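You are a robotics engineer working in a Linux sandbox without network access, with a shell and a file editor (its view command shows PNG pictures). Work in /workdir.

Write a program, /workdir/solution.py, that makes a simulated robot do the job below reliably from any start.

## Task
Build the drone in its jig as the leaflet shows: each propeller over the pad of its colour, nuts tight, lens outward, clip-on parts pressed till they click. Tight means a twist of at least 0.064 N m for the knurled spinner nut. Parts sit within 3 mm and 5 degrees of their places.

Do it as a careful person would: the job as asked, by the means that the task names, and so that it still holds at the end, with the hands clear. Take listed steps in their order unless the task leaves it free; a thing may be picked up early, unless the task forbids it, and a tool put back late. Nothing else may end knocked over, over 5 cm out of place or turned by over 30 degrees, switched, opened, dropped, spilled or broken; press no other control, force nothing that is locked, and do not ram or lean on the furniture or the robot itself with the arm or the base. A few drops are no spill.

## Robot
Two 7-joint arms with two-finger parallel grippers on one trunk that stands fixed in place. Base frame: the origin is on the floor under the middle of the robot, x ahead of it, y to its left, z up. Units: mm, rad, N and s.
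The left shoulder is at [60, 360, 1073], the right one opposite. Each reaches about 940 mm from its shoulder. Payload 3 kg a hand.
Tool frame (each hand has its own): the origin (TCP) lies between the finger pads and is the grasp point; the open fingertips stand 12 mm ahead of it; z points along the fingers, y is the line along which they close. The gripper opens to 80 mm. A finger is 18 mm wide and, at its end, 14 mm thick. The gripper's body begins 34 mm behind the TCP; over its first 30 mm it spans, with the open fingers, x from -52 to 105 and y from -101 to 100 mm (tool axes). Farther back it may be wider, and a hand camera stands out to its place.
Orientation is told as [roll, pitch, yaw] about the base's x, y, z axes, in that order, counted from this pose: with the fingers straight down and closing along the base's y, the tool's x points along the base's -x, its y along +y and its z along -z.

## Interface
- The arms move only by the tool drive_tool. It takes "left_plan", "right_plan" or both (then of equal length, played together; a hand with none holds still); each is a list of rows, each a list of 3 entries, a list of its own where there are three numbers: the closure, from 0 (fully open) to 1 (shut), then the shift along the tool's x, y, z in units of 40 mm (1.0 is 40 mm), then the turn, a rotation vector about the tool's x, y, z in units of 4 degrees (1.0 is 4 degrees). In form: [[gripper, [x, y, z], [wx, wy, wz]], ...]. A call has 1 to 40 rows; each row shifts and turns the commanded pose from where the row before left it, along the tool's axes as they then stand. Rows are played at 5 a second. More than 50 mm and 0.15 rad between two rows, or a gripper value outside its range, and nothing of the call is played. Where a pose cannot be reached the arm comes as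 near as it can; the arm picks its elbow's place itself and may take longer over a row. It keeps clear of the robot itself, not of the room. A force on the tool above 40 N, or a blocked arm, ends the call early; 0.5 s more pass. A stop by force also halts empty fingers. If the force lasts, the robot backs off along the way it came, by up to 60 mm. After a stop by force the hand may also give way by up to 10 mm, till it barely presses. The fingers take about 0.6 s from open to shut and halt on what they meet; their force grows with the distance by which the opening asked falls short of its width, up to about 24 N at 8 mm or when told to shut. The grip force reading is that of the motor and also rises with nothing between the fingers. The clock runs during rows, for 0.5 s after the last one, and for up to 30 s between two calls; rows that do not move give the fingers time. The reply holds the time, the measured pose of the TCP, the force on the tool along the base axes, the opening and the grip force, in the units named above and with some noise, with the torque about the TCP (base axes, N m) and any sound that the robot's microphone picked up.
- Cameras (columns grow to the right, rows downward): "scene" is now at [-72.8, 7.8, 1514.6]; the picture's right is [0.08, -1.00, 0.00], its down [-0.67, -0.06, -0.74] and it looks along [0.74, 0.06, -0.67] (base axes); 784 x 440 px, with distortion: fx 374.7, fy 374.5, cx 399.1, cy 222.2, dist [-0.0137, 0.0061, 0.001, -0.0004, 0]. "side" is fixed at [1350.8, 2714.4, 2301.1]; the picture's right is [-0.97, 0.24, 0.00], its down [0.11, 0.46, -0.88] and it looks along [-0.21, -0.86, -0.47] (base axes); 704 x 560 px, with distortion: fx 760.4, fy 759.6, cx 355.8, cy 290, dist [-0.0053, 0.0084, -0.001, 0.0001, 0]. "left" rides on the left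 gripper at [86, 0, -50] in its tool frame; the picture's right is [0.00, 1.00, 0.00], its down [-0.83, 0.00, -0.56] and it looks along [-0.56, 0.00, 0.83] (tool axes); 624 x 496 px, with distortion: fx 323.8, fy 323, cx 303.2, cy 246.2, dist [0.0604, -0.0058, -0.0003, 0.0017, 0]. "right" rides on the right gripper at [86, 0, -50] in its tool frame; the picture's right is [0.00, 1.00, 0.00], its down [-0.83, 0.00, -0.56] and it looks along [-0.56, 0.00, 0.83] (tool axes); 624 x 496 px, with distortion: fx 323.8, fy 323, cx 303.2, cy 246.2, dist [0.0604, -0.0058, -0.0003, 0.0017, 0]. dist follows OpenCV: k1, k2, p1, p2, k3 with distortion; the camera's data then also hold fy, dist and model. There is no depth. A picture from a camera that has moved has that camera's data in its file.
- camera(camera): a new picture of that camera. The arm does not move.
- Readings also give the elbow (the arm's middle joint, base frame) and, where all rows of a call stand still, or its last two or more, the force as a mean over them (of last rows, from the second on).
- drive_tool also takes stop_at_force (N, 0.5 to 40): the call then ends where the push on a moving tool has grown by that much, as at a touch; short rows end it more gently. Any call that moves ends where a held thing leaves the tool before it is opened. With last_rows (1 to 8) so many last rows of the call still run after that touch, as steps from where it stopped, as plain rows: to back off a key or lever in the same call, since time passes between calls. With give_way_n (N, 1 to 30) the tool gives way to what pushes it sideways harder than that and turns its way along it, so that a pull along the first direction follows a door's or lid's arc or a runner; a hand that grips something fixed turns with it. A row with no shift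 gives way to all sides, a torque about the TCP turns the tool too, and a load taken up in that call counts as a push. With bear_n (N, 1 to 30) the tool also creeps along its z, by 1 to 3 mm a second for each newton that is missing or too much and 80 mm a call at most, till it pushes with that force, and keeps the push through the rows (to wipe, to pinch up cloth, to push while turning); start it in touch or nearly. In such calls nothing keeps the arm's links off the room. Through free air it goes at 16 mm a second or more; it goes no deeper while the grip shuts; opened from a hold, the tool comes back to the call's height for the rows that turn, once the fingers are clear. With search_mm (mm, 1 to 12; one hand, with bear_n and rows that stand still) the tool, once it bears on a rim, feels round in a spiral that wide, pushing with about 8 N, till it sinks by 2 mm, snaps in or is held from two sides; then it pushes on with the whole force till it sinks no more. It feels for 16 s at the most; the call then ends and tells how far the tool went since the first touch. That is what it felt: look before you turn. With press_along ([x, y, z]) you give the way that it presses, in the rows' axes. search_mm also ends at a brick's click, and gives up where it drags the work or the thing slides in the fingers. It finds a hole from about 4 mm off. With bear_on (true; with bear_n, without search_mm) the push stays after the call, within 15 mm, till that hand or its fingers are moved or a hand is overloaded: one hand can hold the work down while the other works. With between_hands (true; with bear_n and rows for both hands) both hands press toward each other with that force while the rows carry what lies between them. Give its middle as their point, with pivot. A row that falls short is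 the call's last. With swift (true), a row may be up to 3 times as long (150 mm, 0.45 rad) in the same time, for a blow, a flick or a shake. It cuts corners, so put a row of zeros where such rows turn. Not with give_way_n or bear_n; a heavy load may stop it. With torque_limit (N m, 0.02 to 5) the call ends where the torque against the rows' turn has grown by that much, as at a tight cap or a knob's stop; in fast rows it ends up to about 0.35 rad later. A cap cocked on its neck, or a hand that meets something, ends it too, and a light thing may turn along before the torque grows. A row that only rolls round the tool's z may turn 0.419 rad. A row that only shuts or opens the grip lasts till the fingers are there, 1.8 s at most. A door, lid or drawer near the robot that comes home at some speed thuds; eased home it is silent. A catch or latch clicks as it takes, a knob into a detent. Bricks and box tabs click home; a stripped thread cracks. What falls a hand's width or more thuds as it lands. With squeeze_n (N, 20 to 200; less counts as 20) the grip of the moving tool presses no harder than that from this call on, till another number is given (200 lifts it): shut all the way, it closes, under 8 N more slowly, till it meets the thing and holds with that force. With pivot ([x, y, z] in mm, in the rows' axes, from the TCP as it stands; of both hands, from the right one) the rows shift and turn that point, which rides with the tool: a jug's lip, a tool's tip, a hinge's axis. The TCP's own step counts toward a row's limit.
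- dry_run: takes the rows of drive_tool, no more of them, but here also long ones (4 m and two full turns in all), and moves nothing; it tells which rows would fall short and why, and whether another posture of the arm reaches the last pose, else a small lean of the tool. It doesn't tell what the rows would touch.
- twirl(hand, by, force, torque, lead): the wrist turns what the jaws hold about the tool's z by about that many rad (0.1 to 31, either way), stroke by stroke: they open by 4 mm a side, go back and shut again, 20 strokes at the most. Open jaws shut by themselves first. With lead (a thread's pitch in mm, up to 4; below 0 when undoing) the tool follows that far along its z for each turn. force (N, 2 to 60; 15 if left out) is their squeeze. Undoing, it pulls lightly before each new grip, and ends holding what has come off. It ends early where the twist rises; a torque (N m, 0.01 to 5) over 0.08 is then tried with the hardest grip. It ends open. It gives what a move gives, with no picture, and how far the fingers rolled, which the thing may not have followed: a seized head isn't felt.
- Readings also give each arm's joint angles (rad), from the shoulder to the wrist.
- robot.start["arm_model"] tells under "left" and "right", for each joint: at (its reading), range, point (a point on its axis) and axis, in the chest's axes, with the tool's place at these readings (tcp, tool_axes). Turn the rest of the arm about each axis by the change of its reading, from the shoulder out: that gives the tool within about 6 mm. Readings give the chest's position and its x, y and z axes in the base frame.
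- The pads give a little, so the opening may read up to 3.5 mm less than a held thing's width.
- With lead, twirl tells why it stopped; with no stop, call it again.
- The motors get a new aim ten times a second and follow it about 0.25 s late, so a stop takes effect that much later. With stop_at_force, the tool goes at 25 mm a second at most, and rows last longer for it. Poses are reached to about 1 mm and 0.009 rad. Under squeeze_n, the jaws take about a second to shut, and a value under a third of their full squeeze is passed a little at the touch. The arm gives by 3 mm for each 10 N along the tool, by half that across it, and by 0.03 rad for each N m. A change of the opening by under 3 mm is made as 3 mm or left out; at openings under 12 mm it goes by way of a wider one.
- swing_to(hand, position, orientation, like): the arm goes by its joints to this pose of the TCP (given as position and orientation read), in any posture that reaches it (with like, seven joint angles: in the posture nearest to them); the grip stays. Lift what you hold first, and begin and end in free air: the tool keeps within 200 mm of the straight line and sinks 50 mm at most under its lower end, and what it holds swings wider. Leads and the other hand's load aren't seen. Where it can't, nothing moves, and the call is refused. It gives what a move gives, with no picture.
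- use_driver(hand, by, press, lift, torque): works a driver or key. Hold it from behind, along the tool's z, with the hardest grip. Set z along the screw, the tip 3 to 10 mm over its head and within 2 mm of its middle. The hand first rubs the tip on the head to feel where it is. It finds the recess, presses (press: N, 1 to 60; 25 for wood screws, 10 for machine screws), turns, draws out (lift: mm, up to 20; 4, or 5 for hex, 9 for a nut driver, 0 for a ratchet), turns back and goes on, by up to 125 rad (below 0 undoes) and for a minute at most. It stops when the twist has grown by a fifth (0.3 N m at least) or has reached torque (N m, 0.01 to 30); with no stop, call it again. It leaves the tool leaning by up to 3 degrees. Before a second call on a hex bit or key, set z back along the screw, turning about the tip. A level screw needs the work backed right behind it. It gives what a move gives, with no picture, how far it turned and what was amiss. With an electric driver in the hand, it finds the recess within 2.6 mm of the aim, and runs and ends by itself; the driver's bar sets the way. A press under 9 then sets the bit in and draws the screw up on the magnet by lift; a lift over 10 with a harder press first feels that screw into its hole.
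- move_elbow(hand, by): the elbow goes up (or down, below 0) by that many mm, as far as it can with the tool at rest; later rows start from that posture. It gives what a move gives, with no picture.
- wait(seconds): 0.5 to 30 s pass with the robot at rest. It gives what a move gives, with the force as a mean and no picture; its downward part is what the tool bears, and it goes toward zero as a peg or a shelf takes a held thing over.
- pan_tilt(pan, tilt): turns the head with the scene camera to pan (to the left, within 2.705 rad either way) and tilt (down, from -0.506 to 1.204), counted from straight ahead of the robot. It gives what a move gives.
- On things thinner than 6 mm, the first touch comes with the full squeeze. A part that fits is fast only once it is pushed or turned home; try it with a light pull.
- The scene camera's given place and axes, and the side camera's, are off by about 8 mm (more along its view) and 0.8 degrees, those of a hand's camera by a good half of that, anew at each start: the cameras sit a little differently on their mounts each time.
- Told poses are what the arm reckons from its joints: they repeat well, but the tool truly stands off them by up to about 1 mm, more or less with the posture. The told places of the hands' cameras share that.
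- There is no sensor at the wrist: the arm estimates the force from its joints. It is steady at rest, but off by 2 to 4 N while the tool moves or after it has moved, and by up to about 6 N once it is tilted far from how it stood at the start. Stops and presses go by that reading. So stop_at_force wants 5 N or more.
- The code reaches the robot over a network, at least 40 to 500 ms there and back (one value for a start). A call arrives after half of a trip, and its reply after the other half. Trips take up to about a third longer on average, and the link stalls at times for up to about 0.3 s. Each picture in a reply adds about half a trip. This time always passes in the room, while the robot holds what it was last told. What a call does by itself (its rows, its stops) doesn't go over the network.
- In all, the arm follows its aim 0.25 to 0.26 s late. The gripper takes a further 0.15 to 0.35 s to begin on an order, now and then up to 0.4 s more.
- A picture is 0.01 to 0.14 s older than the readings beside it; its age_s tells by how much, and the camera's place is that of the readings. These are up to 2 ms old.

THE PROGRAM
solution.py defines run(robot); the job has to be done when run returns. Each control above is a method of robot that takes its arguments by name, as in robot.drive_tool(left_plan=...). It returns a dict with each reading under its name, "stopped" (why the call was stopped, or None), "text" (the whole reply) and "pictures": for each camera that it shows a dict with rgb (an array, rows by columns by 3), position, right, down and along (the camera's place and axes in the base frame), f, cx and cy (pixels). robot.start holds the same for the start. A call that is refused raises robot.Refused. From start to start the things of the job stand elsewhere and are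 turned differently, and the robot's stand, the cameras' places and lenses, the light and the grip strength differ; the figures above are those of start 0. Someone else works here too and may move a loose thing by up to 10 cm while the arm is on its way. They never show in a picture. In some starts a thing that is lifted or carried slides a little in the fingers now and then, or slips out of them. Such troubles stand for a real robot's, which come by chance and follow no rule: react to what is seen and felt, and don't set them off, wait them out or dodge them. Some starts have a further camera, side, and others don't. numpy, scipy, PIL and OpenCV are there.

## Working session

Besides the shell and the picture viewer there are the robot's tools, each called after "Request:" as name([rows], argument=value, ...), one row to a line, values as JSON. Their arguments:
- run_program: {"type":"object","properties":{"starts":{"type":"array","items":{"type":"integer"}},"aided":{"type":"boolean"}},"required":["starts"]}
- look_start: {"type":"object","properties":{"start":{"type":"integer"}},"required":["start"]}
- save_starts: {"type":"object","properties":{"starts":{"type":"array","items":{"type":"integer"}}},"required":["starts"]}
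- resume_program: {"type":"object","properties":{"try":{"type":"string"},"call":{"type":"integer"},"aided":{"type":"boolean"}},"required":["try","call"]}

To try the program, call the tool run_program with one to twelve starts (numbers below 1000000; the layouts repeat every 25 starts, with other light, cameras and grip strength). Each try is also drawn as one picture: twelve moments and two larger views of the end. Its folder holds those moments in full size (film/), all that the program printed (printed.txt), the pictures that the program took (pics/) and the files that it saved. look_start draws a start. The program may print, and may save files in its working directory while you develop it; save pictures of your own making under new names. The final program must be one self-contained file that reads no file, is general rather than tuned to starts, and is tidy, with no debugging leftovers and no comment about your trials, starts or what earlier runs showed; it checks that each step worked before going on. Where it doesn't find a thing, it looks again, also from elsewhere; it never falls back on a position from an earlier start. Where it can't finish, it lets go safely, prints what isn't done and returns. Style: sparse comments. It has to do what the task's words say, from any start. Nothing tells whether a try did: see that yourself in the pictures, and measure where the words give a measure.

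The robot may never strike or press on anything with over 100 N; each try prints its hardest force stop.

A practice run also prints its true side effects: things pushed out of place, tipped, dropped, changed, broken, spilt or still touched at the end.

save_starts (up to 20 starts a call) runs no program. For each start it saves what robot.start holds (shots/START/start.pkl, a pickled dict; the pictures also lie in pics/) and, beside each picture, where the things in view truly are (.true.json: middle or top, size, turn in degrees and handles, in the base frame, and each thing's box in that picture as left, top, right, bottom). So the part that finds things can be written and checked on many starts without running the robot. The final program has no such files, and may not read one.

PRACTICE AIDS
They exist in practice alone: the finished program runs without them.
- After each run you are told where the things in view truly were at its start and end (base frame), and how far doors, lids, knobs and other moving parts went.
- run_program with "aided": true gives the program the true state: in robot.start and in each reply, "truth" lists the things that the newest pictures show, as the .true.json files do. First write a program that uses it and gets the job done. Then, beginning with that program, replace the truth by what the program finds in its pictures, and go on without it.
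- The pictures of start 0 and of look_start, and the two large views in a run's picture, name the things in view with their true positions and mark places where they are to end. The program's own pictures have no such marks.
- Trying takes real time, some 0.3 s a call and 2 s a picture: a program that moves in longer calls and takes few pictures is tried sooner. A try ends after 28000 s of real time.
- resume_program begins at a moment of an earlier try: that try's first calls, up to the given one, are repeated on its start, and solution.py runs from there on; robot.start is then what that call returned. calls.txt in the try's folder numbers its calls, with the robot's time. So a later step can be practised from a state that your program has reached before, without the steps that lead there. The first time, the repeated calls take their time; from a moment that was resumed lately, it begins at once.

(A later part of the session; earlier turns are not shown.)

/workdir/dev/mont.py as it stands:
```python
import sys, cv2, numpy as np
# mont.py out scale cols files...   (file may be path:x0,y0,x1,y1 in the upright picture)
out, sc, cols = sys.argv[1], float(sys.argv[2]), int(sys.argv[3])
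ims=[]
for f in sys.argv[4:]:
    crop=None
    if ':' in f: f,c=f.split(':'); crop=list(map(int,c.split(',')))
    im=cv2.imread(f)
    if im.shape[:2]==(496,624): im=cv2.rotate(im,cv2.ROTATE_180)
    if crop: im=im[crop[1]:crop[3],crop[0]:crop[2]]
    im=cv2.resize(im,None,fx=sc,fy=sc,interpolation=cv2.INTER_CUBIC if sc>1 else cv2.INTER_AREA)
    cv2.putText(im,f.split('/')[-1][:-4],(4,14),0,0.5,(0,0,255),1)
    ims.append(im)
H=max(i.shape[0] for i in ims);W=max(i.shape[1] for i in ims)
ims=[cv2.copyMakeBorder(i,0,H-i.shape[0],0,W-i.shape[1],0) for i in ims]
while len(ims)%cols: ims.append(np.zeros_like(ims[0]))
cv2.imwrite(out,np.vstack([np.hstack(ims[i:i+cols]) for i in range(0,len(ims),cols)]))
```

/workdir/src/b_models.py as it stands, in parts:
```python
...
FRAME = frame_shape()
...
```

```bash
cd /workdir
r=runs/004_start0; python3 dev/mont.py v/a.png 1 3 $r/my_g0.png $r/my_g1.png $r/my_g2.png $r/my_g3.png $r/my_g4.png $r/my_g5.png
```

```text
(no output)
```

View /workdir/v/a.png

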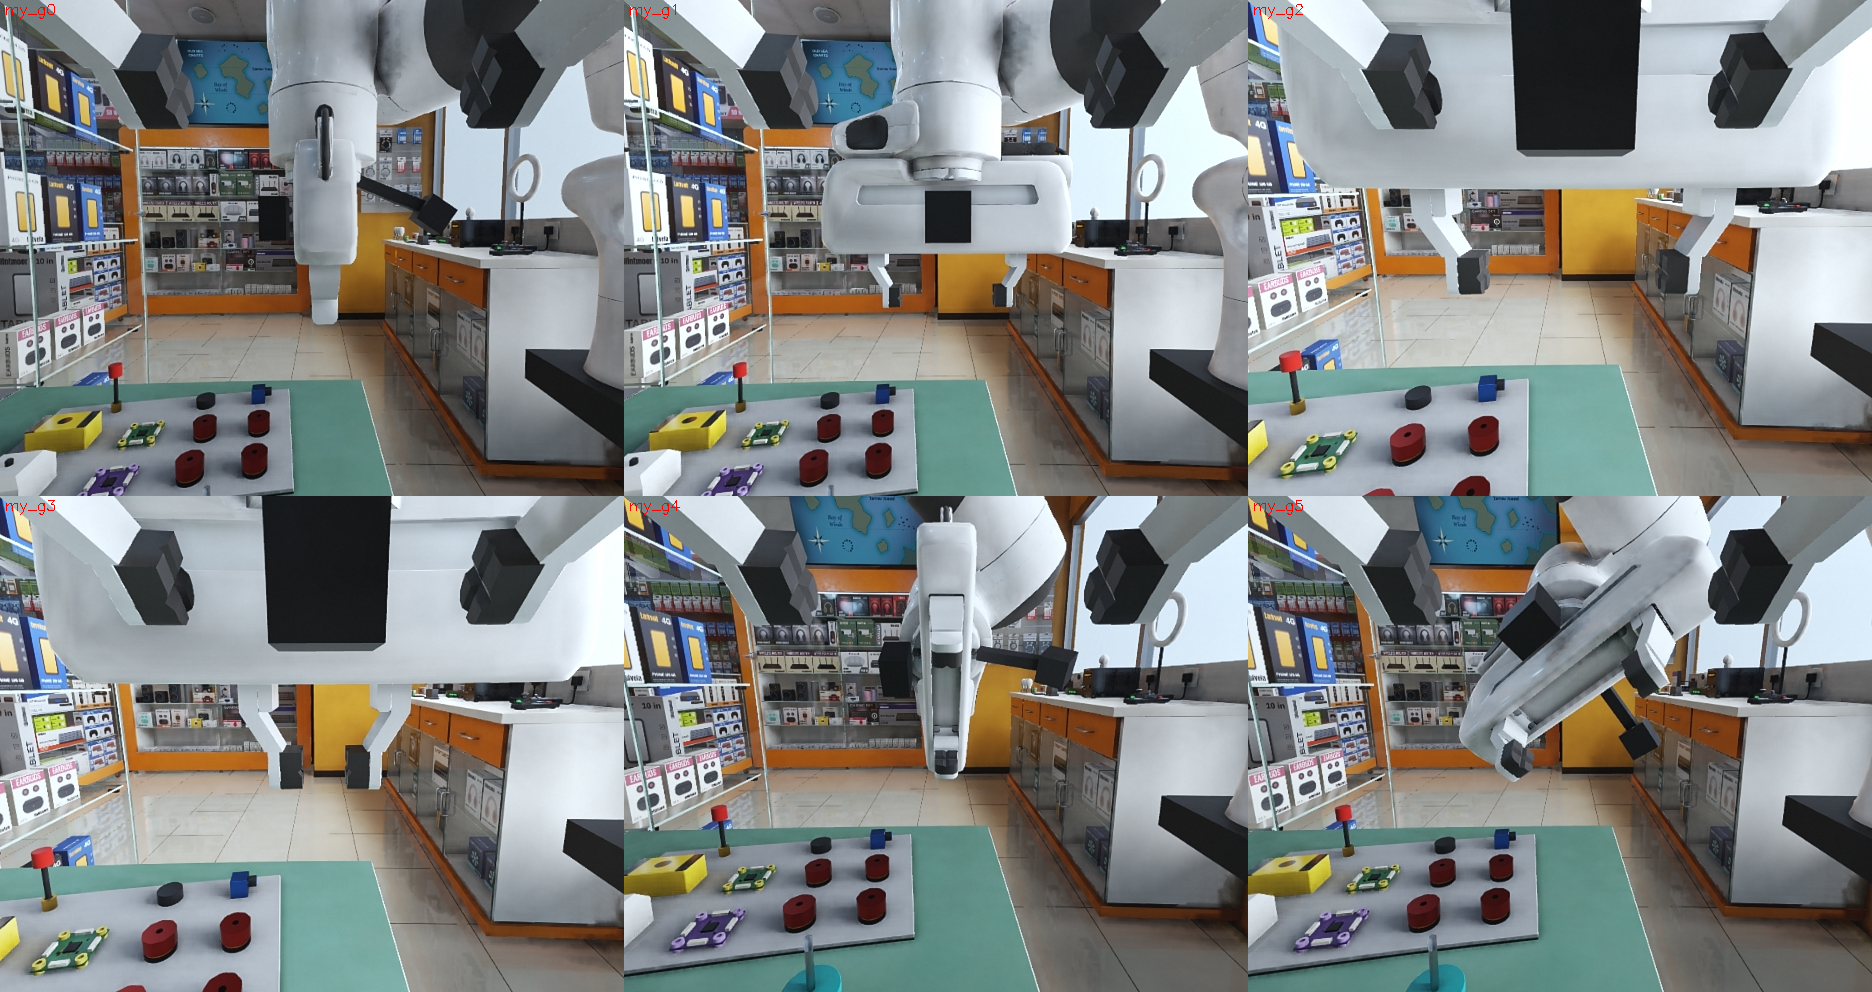

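```bash
cd /workdir && ls -la . src dev && cat src/a_head.py
```

```text
.:
total 72
drwxr-xr-x  9 agent agent  4096 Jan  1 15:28 .
drwxr-xr-x 22 root  root   4096 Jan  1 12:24 ..
drwxr-xr-x  2 agent agent  4096 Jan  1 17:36 dev
drwxr-xr-x  2 agent agent  4096 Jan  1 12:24 pics
drwxr-xr-x 15 agent agent  4096 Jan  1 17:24 runs
drwxr-xr-x 27 agent agent  4096 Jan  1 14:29 shots
-rw-r--r--  1 agent agent 25905 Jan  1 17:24 solution.py
drwxr-xr-x  2 agent agent  4096 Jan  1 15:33 src
drwxr-xr-x  3 agent agent  4096 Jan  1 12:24 start0
drwxr-xr-x  2 agent agent  4096 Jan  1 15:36 v

dev:
total 40100
drwxr-xr-x 2 agent agent     4096 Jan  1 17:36 .
drwxr-xr-x 9 agent agent     4096 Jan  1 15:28 ..
-rw-r--r-- 1 agent agent     3319 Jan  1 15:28 P_frame.pkl
-rw-r--r-- 1 agent agent     3594 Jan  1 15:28 P_frame2.pkl
-rw-r--r-- 1 agent agent     4734 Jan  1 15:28 P_frame3.pkl
-rw-r--r-- 1 agent agent     4866 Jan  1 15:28 P_frame4.pkl
-rw-r--r-- 1 agent agent     4902 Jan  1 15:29 P_frame5.pkl
-rw-r--r-- 1 agent agent     2631 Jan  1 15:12 base.py
-rw-r--r-- 1 agent agent 40875781 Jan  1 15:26 cal0.pkl
-rw-r--r-- 1 agent agent     2847 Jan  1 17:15 dims.py
-rw-r--r-- 1 agent agent     1146 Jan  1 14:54 ex1.py
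-rw-r--r-- 1 agent agent     1559 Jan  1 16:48 ex10.py
-rw-r--r-- 1 agent agent     2809 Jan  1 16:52 ex11.py
-rw-r--r-- 1 agent agent     1808 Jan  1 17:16 ex12.py
-rw-r--r-- 1 agent agent     3049 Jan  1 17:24 ex13.py
-rw-r--r-- 1 agent agent     2302 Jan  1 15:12 ex2.py
-rw-r--r-- 1 agent agent      834 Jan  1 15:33 ex3.py
-rw-r--r-- 1 agent agent      918 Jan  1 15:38 ex4.py
-rw-r--r-- 1 agent agent      622 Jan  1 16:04 ex5.py
-rw-r--r-- 1 agent agent     1048 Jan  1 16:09 ex6.py
-rw-r--r-- 1 agent agent     1034 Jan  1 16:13 ex7.py
-rw-r--r-- 1 agent agent     1551 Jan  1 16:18 ex8.py
-rw-r--r-- 1 agent agent      963 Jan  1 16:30 ex9.py
-rw-r--r-- 1 agent agent     1816 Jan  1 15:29 fit_fing.py
-rw-r--r-- 1 agent agent     2767 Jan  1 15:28 fit_frame.py
-rw-r--r-- 1 agent agent      850 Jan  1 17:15 fit_nut.py
-rw-r--r-- 1 agent agent     4898 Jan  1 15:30 fit_parts.py
-rw-r--r-- 1 agent agent     1200 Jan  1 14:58 geo.py
-rwxr-xr-x 1 agent agent       80 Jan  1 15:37 mk.sh
-rw-r--r-- 1 agent agent      895 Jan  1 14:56 mont.py
-rw-r--r-- 1 agent agent      992 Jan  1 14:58 t1.py
-rw-r--r-- 1 agent agent      963 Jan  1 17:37 t10.py
-rw-r--r-- 1 agent agent     2108 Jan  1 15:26 t2.py
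-rw-r--r-- 1 agent agent     1925 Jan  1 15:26 t3.py
-rw-r--r-- 1 agent agent     1327 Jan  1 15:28 t4.py
-rw-r--r-- 1 agent agent      827 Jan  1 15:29 t5.py
-rw-r--r-- 1 agent agent      876 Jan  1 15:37 t6.py
-rw-r--r-- 1 agent agent      810 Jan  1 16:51 t7.py
-rw-r--r-- 1 agent agent      754 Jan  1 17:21 t8.py
-rw-r--r-- 1 agent agent     1280 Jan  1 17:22 t9.py
-rw-r--r-- 1 agent agent     5087 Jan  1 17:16 xlib.py

src:
total 32
drwxr-xr-x 2 agent agent 4096 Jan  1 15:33 .
drwxr-xr-x 9 agent agent 4096 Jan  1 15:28 ..
-rw-r--r-- 1 agent agent 7209 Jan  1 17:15 a_head.py
-rw-r--r-- 1 agent agent 4145 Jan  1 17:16 b_models.py
-rw-r--r-- 1 agent agent 6415 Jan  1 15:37 c_vision.py
"""Builds the drone in its jig as the leaflet shows.

Things are found by fitting their known shapes to the hand cameras' pictures. The far half of the
jig is out of reach of an upright hand, so parts are taken and set with the hand leaning outward.
Units: mm, N, s, and degrees unless a name says otherwise.
"""
import cv2
import numpy as np
from scipy.spatial.transform import Rotation

X, Y, Z = np.eye(3)


# ---------------------------------------------------------------- poses (4 x 4 matrices)

def rigid(position=(0, 0, 0), axes=np.eye(3)):
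    pose = np.eye(4)
    pose[:3, :3], pose[:3, 3] = axes, position
    return pose


def shift(x=0.0, y=0.0, z=0.0):
    return rigid((x, y, z))


def turn(x=0.0, y=0.0, z=0.0):
    return rigid(axes=Rotation.from_rotvec([x, y, z], degrees=True).as_matrix())


def nudge(six):
    return shift(*six[:3]) @ turn(*six[3:])


def inv(pose):
    return rigid(-pose[:3, :3].T @ pose[:3, 3], pose[:3, :3].T)


def apply(pose, points):
    return np.asarray(points) @ pose[:3, :3].T + pose[:3, 3]


def unit(v):
    return v / np.maximum(np.linalg.norm(v, axis=-1, keepdims=True), 1e-9)


def wrap(angle, period=360.0):
    return (angle + period / 2) % period - period / 2


def yaw_of(pose):
    return np.degrees(np.arctan2(pose[1, 0] - pose[0, 1], pose[0, 0] + pose[1, 1]))


def tilt_of(pose):
    return np.degrees(np.arccos(np.clip(pose[2, 2], -1, 1)))


def turn_between(a, b):
    return Rotation.from_matrix(a[:3, :3].T @ b[:3, :3]).as_rotvec(degrees=True)


def distance(a, b):
    return np.linalg.norm(a[:3, 3] - b[:3, 3])


# ---------------------------------------------------------------- shapes

def loft(colour, outlines, heights, pose=np.eye(4)):
    """A convex solid through outlines at these heights."""
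    return colour, [apply(pose, np.c_[ring, np.full(len(ring), z)]) for ring, z in zip(outlines, heights)]


def prism(colour, outline, z0, z1, pose=np.eye(4)):
    return loft(colour, [outline, outline], [z0, z1], pose)


def rectangle(x0, x1, y0, y1):
    return np.array([[x0, y0], [x1, y0], [x1, y1], [x0, y1]], float)


def box(colour, length, width, z0, z1, at=(0, 0), pose=np.eye(4)):
    return prism(colour, rectangle(-length / 2, length / 2, -width / 2, width / 2) + at, z0, z1, pose)


def turned(colour, profile, at=(0, 0), pose=np.eye(4)):
    """A round solid from its (radius, height) pairs."""
    radii, heights = np.transpose(profile)
    angles = np.linspace(0, 2 * np.pi, 20 if radii.max() > 4 else 12, endpoint=False)
    return loft(colour, [r * np.c_[np.cos(angles), np.sin(angles)] + at for r in radii], heights, pose)


def rod(colour, radius, z0, z1, at=(0, 0), pose=np.eye(4)):
    return turned(colour, [(radius, z0), (radius, z1)], at, pose)


class Shape:
    """Convex solids, with points along their edges and on their faces."""

    def __init__(self, solids, spacing=1.5):
        self.colours = np.array([colour for colour, _ in solids])
        self.corners = np.vstack([np.vstack(rings) for _, rings in solids])
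        normals, offsets, edges, spots, self.solids = [], [], [], [], []
        first = 0
        for index, (_, rings) in enumerate(solids):
            n, bands, base = len(rings[0]), len(rings) - 1, len(normals)
            middle = np.vstack(rings).mean(0)
            sides = [np.array([a[i - 1], a[i], b[i], b[i - 1]]) for a, b in zip(rings, rings[1:]) for i in range(n)]
            for face in sides + [rings[0], rings[-1]]:
                centre = face.mean(0)
                area = np.cross(face - centre, np.roll(face, -1, 0) - centre).sum(0)
                normal = unit(area) * np.sign(area @ (centre - middle))
                spots += [(*p, len(normals), index, np.linalg.norm(area) / len(face)) for p in (face + centre) / 2]
                normals.append(normal)
                offsets.append(normal @ centre)
            for k in range(bands + 1):
                for i in range(n):
                    corner, side = first + k * n, base + k * n
                    below = side - n + i if k else base + bands * n
                    above = side + i if k < bands else base + bands * n + 1
                    edges.append((corner + (i - 1) % n, corner + i, below, above, index))
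                    if k < bands:
                        edges.append((corner + i, corner + n + i, side + i, side + (i + 1) % n, index))
            radius = np.linalg.norm(np.vstack(rings) - middle, axis=1).max()
            self.solids.append((slice(base, len(normals)), middle, radius))
            first += (bands + 1) * n
        self.normals, self.offsets, self.spots = np.array(normals), np.array(offsets), np.array(spots)
        edges = np.array(edges)
        length = np.linalg.norm(self.corners[edges[:, 1]] - self.corners[edges[:, 0]], axis=1)
        counts = np.maximum(np.round(length / spacing), length > 0.5).astype(int)
        self.edges = np.repeat(edges, counts, axis=0)
        self.along = np.concatenate([(np.arange(n) + 0.5) / max(n, 1) for n in counts])[:, None]
        start, end = self.corners[self.edges[:, 0]], self.corners[self.edges[:, 1]]
        self.points, self.tangents = start + self.along * (end - start), unit(end - start)

    def cast(self, eye, rays):
        """Distance along each ray to the first solid, and that solid's colour."""
        depth, colour = np.full(len(rays), np.inf), np.full(len(rays), "", dtype=self.colours.dtype)
        gaps = self.offsets - self.normals @ eye
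        for (faces, middle, radius), own in zip(self.solids, self.colours):
            to = middle - eye
            near = np.flatnonzero(to @ to - (rays @ to) ** 2 < radius ** 2)
            if len(near):
                slope = rays[near] @ self.normals[faces].T
                t = gaps[faces] / np.where(abs(slope) < 1e-9, 1e-9, slope)
                enter = np.where(slope < 0, t, 0).max(1)
                hit = (enter < np.where(slope >= 0, t, np.inf).min(1)) & (enter < depth[near])
                depth[near[hit]], colour[near[hit]] = enter[hit], own
        return depth, colour

    def outline(self, eye, others=()):
        """Indices of the edge points that show from eye; others are (shape, pose in this shape's axes)."""
        front = self.normals @ eye > self.offsets
        a, b = self.edges[:, 2], self.edges[:, 3]
        rim = front[a] != front[b]
        crease = front[a] & front[b] & ((self.normals[a] * self.normals[b]).sum(1) < 0.6)
        index = np.flatnonzero(rim | crease)
        sight = self.points[index] - eye
        outward = unit(np.cross(sight, self.tangents[index]))
        outward *= np.sign(((self.normals[a] + self.normals[b])[index] * outward).sum(1))[:, None]
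        rays, own = unit(sight + 0.4 * outward * rim[index, None]), np.linalg.norm(sight, axis=1)
        depth, colour = self.cast(eye, rays)
        seam = rim[index] & (colour == self.colours[self.edges[index, 4]]) & (depth < own + 2)
        return index[(np.minimum(depth, cast_all(others, eye, rays)) > own - 1.2) & ~seam]


def cast_all(bodies, eye, rays):
    depth = np.full(len(rays), np.inf)
    for shape, pose in bodies:
        depth = np.minimum(depth, shape.cast(apply(inv(pose), eye), rays @ pose[:3, :3])[0])
    return depth
```

```bash
cd /workdir && cat src/b_models.py src/c_vision.py
```

```text
# ---------------------------------------------------------------- the kit (z up from each part's foot)

def walls(length, width, thickness, height, x):
    return ([box("grey", thickness, width, 0, height, (x + s * (length - thickness) / 2, 0)) for s in (1, -1)]
            + [box("grey", length, thickness, 0, height, (x, s * (width - thickness) / 2)) for s in (1, -1)])


def bore(radius, z, at=(0, 0)):
    return rod("hole", radius, z, z + 0.05, at)


PADS = {"near left": ((-84.6, 94.6), "orange"), "near right": ((-84.6, -94.6), "teal"),
        "far left": ((84.6, 94.6), "teal"), "far right": ((84.6, -94.6), "orange")}
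STACK_X, CAMERA_X, BATTERY_X, ANTENNA_X = -15.9, -65.7, 49.8, 96.7
SHAFT_TOP, POST_TOP, POST_PITCH = 36.2, 22.5, 15.2


def frame_shape():
    """The drone's frame: z = 0 is the top of its plate, the nose points along -x."""
    solids = [prism("black", rectangle(-81.5, 105.3, -26.75, 26.75), -3.5, 0), rod("brass", 3, 0, 7.9, (ANTENNA_X, 0))]
    for (x, y), colour in PADS.values():
        arm = prism("black", rectangle(32, np.hypot(x, y) - 16.5, -6.85, 6.85), -4.1, -0.4,
                    turn(z=np.degrees(np.arctan2(y, x))))
        solids += [arm, rod(colour, 17.4, -5.2, 0.2, (x, y)), turned("steel", [(2.4, 0.2), (2.4, 33.6), (1.5, SHAFT_TOP)], (x, y)),
                   rod("brass", 1.45, 0, POST_TOP, (STACK_X + POST_PITCH * np.sign(x), POST_PITCH * np.sign(y)))]
    return Shape(solids + walls(67.9, 41, 2.6, 8.4, BATTERY_X) + walls(26, 26, 2.8, 5.5, CAMERA_X), 2.0)


def board_shape(colour):
    solids = [box(colour, 37.9, 37.9, 3.3, 4.8), box("black", 10.2, 10.2, 4.8, 5.6)]
    for x, y in ((1, 1), (1, -1), (-1, 1), (-1, -1)):
        at = (POST_PITCH * x, POST_PITCH * y)
        solids += [rod("grommet", 4.1, 0, 7.8, at), bore(1.75, 7.8, at)]
    return Shape(solids + [box("white", 4.1, 14, 4.8, 7.1, (16.9, 0), turn(z=a)) for a in (0, 90, 180, 270)])


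def propeller_shape(colour, hand):
    stations = [(6, 3.6, 2.85), (18, 7.6, 3.4), (36, 8.6, 2.6), (54.6, 6.1, 1.35), (63.3, 2.0, 0.45)]
    rings = [np.array([(x * half, y, 5.2 - hand * x * rise + z) for x, z in ((-1, -0.4), (1, -0.4), (1, 0.4), (-1, 0.4))])
             for y, half, rise in stations]
    blades = [(colour, [apply(side, inner), apply(side, outer)])
              for side in (turn(), turn(z=180)) for inner, outer in zip(rings, rings[1:])]
    return Shape([rod(colour, 7, 0, 9.5), bore(2.9, 9.5)] + blades)


def finger_solids(opening):
    tip = np.array([(8.65, -5.2), (8.65, 9.7), (6, 12), (-6, 12), (-8.65, 9.7), (-8.65, -5.2)])
    sideways = np.eye(4)[[0, 2, 1, 3]]
    solids = []
    for side in (1, -1):
        pose = np.diag([1, side, 1, 1]) @ shift(y=opening / 2)
        solids += [prism("pad", tip, 0, 9.35, pose @ sideways), prism("white", tip, 9.35, 14.1, pose @ sideways),
                   loft("white", [rectangle(-9.5, 9.5, 18.5, 27), rectangle(-8.65, 8.65, 8.1, 15.4)], [-23, -5.2], pose),
                   prism("white", rectangle(-10.5, 10.5, 12, 28), -38, -23, pose)]
    return solids


def canopy_shape():
    foot = rectangle(-23.6, 23.6, -23.6, 23.6)
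    return Shape([loft("white", [foot, foot, 0.71 * foot], [0, 24.5, 33]), rod("black", 2.9, 33, 37.5)])


FRAME = frame_shape()
SHAPES = {
    "power board": board_shape("purple"),
    "flight board": board_shape("green"),
    "nose camera": Shape([box("blue", 18.4, 18.4, 0, 20.5), rod("black", 5.8, 9.2, 18.5, pose=shift(z=13.4) @ turn(y=-90))]),
    "canopy": canopy_shape(),
    "battery": Shape([box("yellow", 59.7, 33.3, 0, 27), bore(6.3, 27)]
                     + [box("black", 8.7, 33.3, 27, 27.05, (x, 0)) for x in (25.5, -25.5)]),
    "motor": Shape([rod("black", 13.5, 0, 4), rod("red", 13.65, 4, 18.8), bore(2.75, 18.8)]),
    "orange propeller": propeller_shape("orange", 1),
    "teal propeller": propeller_shape("teal", -1),
    "nut": Shape([rod("steel", 7.85, 0, 12.1), turned("steel", [(7.75, 12.1), (6.85, 15), (5.1, 18), (2.1, 21)])], 1.2),
    "antenna": Shape([rod("brass", 5.9, 0, 11.8), rod("black", 2.4, 11.8, 49.8), rod("red", 7.9, 49.8, 63)]),
    "puck": Shape([rod("black", 12.9, 0, 11.8)]),
}


# ---------------------------------------------------------------- pictures

TOLD_CAMERA = rigid((86, 0, -50), np.array([[0, -0.8274, -0.5617], [1, 0, 0], [0, -0.5617, 0.8274]]))


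class View:
    """A hand camera's picture, with the tool's pose and the opening it was taken at."""

    def __init__(self, picture, opening):
        axes = Rotation.from_matrix(np.array([picture[k] for k in ("right", "down", "along")]).T).as_matrix()
        self.tool = rigid(picture["position"], axes) @ inv(TOLD_CAMERA)
        self.opening = opening
        self.focal = np.array([picture["f"], picture.get("fy", picture["f"])])
        self.centre = np.array([picture["cx"], picture["cy"]])
        self.dist = np.array(picture.get("dist", np.zeros(5)), float)
        self.rgb = np.ascontiguousarray(picture["rgb"][:, :, :3])
        self.size = np.array(self.rgb.shape[1::-1])
        self.smooth = cv2.GaussianBlur(self.rgb.astype(np.float32), (0, 0), 0.6)
        self.tensors = {}

    def structure(self, blur):
        """Products of the colour gradients (xx, xy, yy) at each pixel."""
        if blur not in self.tensors:
            image = cv2.GaussianBlur(self.rgb.astype(np.float32), (0, 0), blur)
            gy, gx = np.gradient(image * blur, axis=(0, 1))
            self.tensors[blur] = np.dstack([(a * b).sum(2) for a, b in ((gx, gx), (gx, gy), (gy, gy))])
        return self.tensors[blur]

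    def project(self, points):
        xy = points[..., :2] / np.maximum(points[..., 2:], 1.0)
        xy = np.clip(xy, -1.6, 1.6)
        x, y = xy[..., 0], xy[..., 1]
        k1, k2, p1, p2, k3 = self.dist
        r2 = x * x + y * y
        radial = 1 + r2 * (k1 + r2 * (k2 + r2 * k3))
        bent = np.stack([x * radial + 2 * p1 * x * y + p2 * (r2 + 2 * x * x),
                         y * radial + p1 * (r2 + 2 * y * y) + 2 * p2 * x * y], -1)
        return bent * self.focal + self.centre

    def shows(self, pixels, margin=3):
        return ((pixels > margin) & (pixels < self.size - 1 - margin)).all(-1)

    def sample(self, image, pixels):
        pixels = pixels.astype(np.float32)
        return cv2.remap(image, pixels[..., 0], pixels[..., 1], cv2.INTER_LINEAR, borderMode=cv2.BORDER_REPLICATE)


class Match:
    """The picture's edges next to a shape's outline; pose is the shape's in the camera's axes."""

    def __init__(self, view, shape, pose, others, reach):
        self.view = view
        index = shape.outline(inv(pose)[:3, 3], [(s, inv(pose) @ p) for s, p in others])
        pixels = view.project(apply(pose, shape.points[index]))
        inside = view.shows(pixels, reach + 2)
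        self.index, pixels = index[inside], pixels[inside]
        self.points = shape.points[self.index]
        tangent = unit(view.project(apply(pose, self.points + 0.1 * shape.tangents[self.index])) - pixels)
        self.normal = tangent[:, ::-1] * [-1, 1]
        self.found, self.weight = pixels, np.zeros(len(pixels))
        if len(pixels) == 0:
            return
        steps = np.arange(-reach - 1, reach + 1.01, 0.5)
        line = pixels[:, None] + steps[None, :, None] * self.normal[:, None]
        profile = sum(view.sample(view.smooth, line + s * tangent[:, None]) for s in (-1.2, 0, 1.2)) / 3
        slope = np.linalg.norm(profile[:, 2:] - profile[:, :-2], axis=2)
        low, mid, high = slope[:, :-2], slope[:, 1:-1], slope[:, 2:]
        steps = steps[2:-2]
        merit = np.sqrt(mid) * ((mid >= low) & (mid > high)) * np.exp(-0.7 * (steps / reach) ** 2)
        rows, best = np.arange(len(pixels)), merit.argmax(1)
        low, mid, high = low[rows, best], mid[rows, best], high[rows, best]
        fine = np.clip(0.25 * (high - low) / np.maximum(2 * mid - low - high, 1e-3), -0.25, 0.25)
        self.found = pixels + (steps[best] + fine)[:, None] * self.normal
        self.weight = np.clip((mid - 4) / 14, 0, 1) * (merit[rows, best] > 0)

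    def errors(self, pose):
        return ((self.view.project(apply(pose, self.points)) - self.found) * self.normal).sum(1)


def refine(scene, spread, reaches=(6, 4, 2.5, 2)):
    """Fits the numbers of scene(numbers) -> [(view, shape, pose in the camera, others)], each from 0 with
    the given prior spread. Returns them and the share of the outline that lies on the pictures' edges."""
    spread = np.asarray(spread, float)
    numbers = np.zeros(len(spread))
    for reach in reaches:
        matches = [Match(*sight, reach) for sight in scene(numbers)]
        weight = np.concatenate([m.weight for m in matches])
        if len(weight) < 12:
            return numbers, 0.0

        def errors(values):
            return np.concatenate([m.errors(sight[2]) for m, sight in zip(matches, scene(values))])

        error = errors(numbers)
        slopes = np.array([(errors(numbers + 0.01 * e) - error) / 0.01 for e in np.eye(len(spread))]).T
        step = np.zeros(len(spread))
        for scale in np.geomspace(reach / 2, reach / 5, 6):
            w = 0.25 * weight / (1 + ((error + slopes @ step) / scale) ** 2) ** 2
            step = -np.linalg.solve((slopes.T * w) @ slopes + np.diag(spread ** -2),
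                                    (slopes.T * w) @ error + numbers / spread ** 2)
        numbers = numbers + step
    return numbers, float(np.mean((abs(errors(numbers)) < 1.0) * (weight > 0.15)))


def grid(*axes):
    return np.stack(np.meshgrid(*axes, indexing="ij"), -1).reshape(-1, len(axes))


def span(half, step):
    n = int(np.ceil(half / step))
    return np.arange(-n, n + 1) * step


def sweep(view, shape, pose, others, offsets, blur=1.0):
    """How well the outline lies on the picture's edges with the shape shifted by each offset (its own axes)."""
    index = shape.outline(inv(pose)[:3, 3], [(s, inv(pose) @ p) for s, p in others])
    index = index[view.shows(view.project(apply(pose, shape.points[index])))]
    if len(index) < 8:
        return np.zeros(len(offsets))
    index = index[::1 + len(index) // 300]
    points = apply(pose, shape.points[index])
    tangent = unit(view.project(points + 0.1 * shape.tangents[index] @ pose[:3, :3].T) - view.project(points))
    xx, xy, yy = np.moveaxis(view.sample(view.structure(blur), view.project(
        points[None] + (offsets @ pose[:3, :3].T)[:, None])), -1, 0)
    tx, ty = tangent.T
    along = xx * tx * tx + 2 * xy * tx * ty + yy * ty * ty
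    across = np.sqrt(np.maximum(xx + yy - 3 * along, 0))
    return (across / (across + 8)).mean(1)
```

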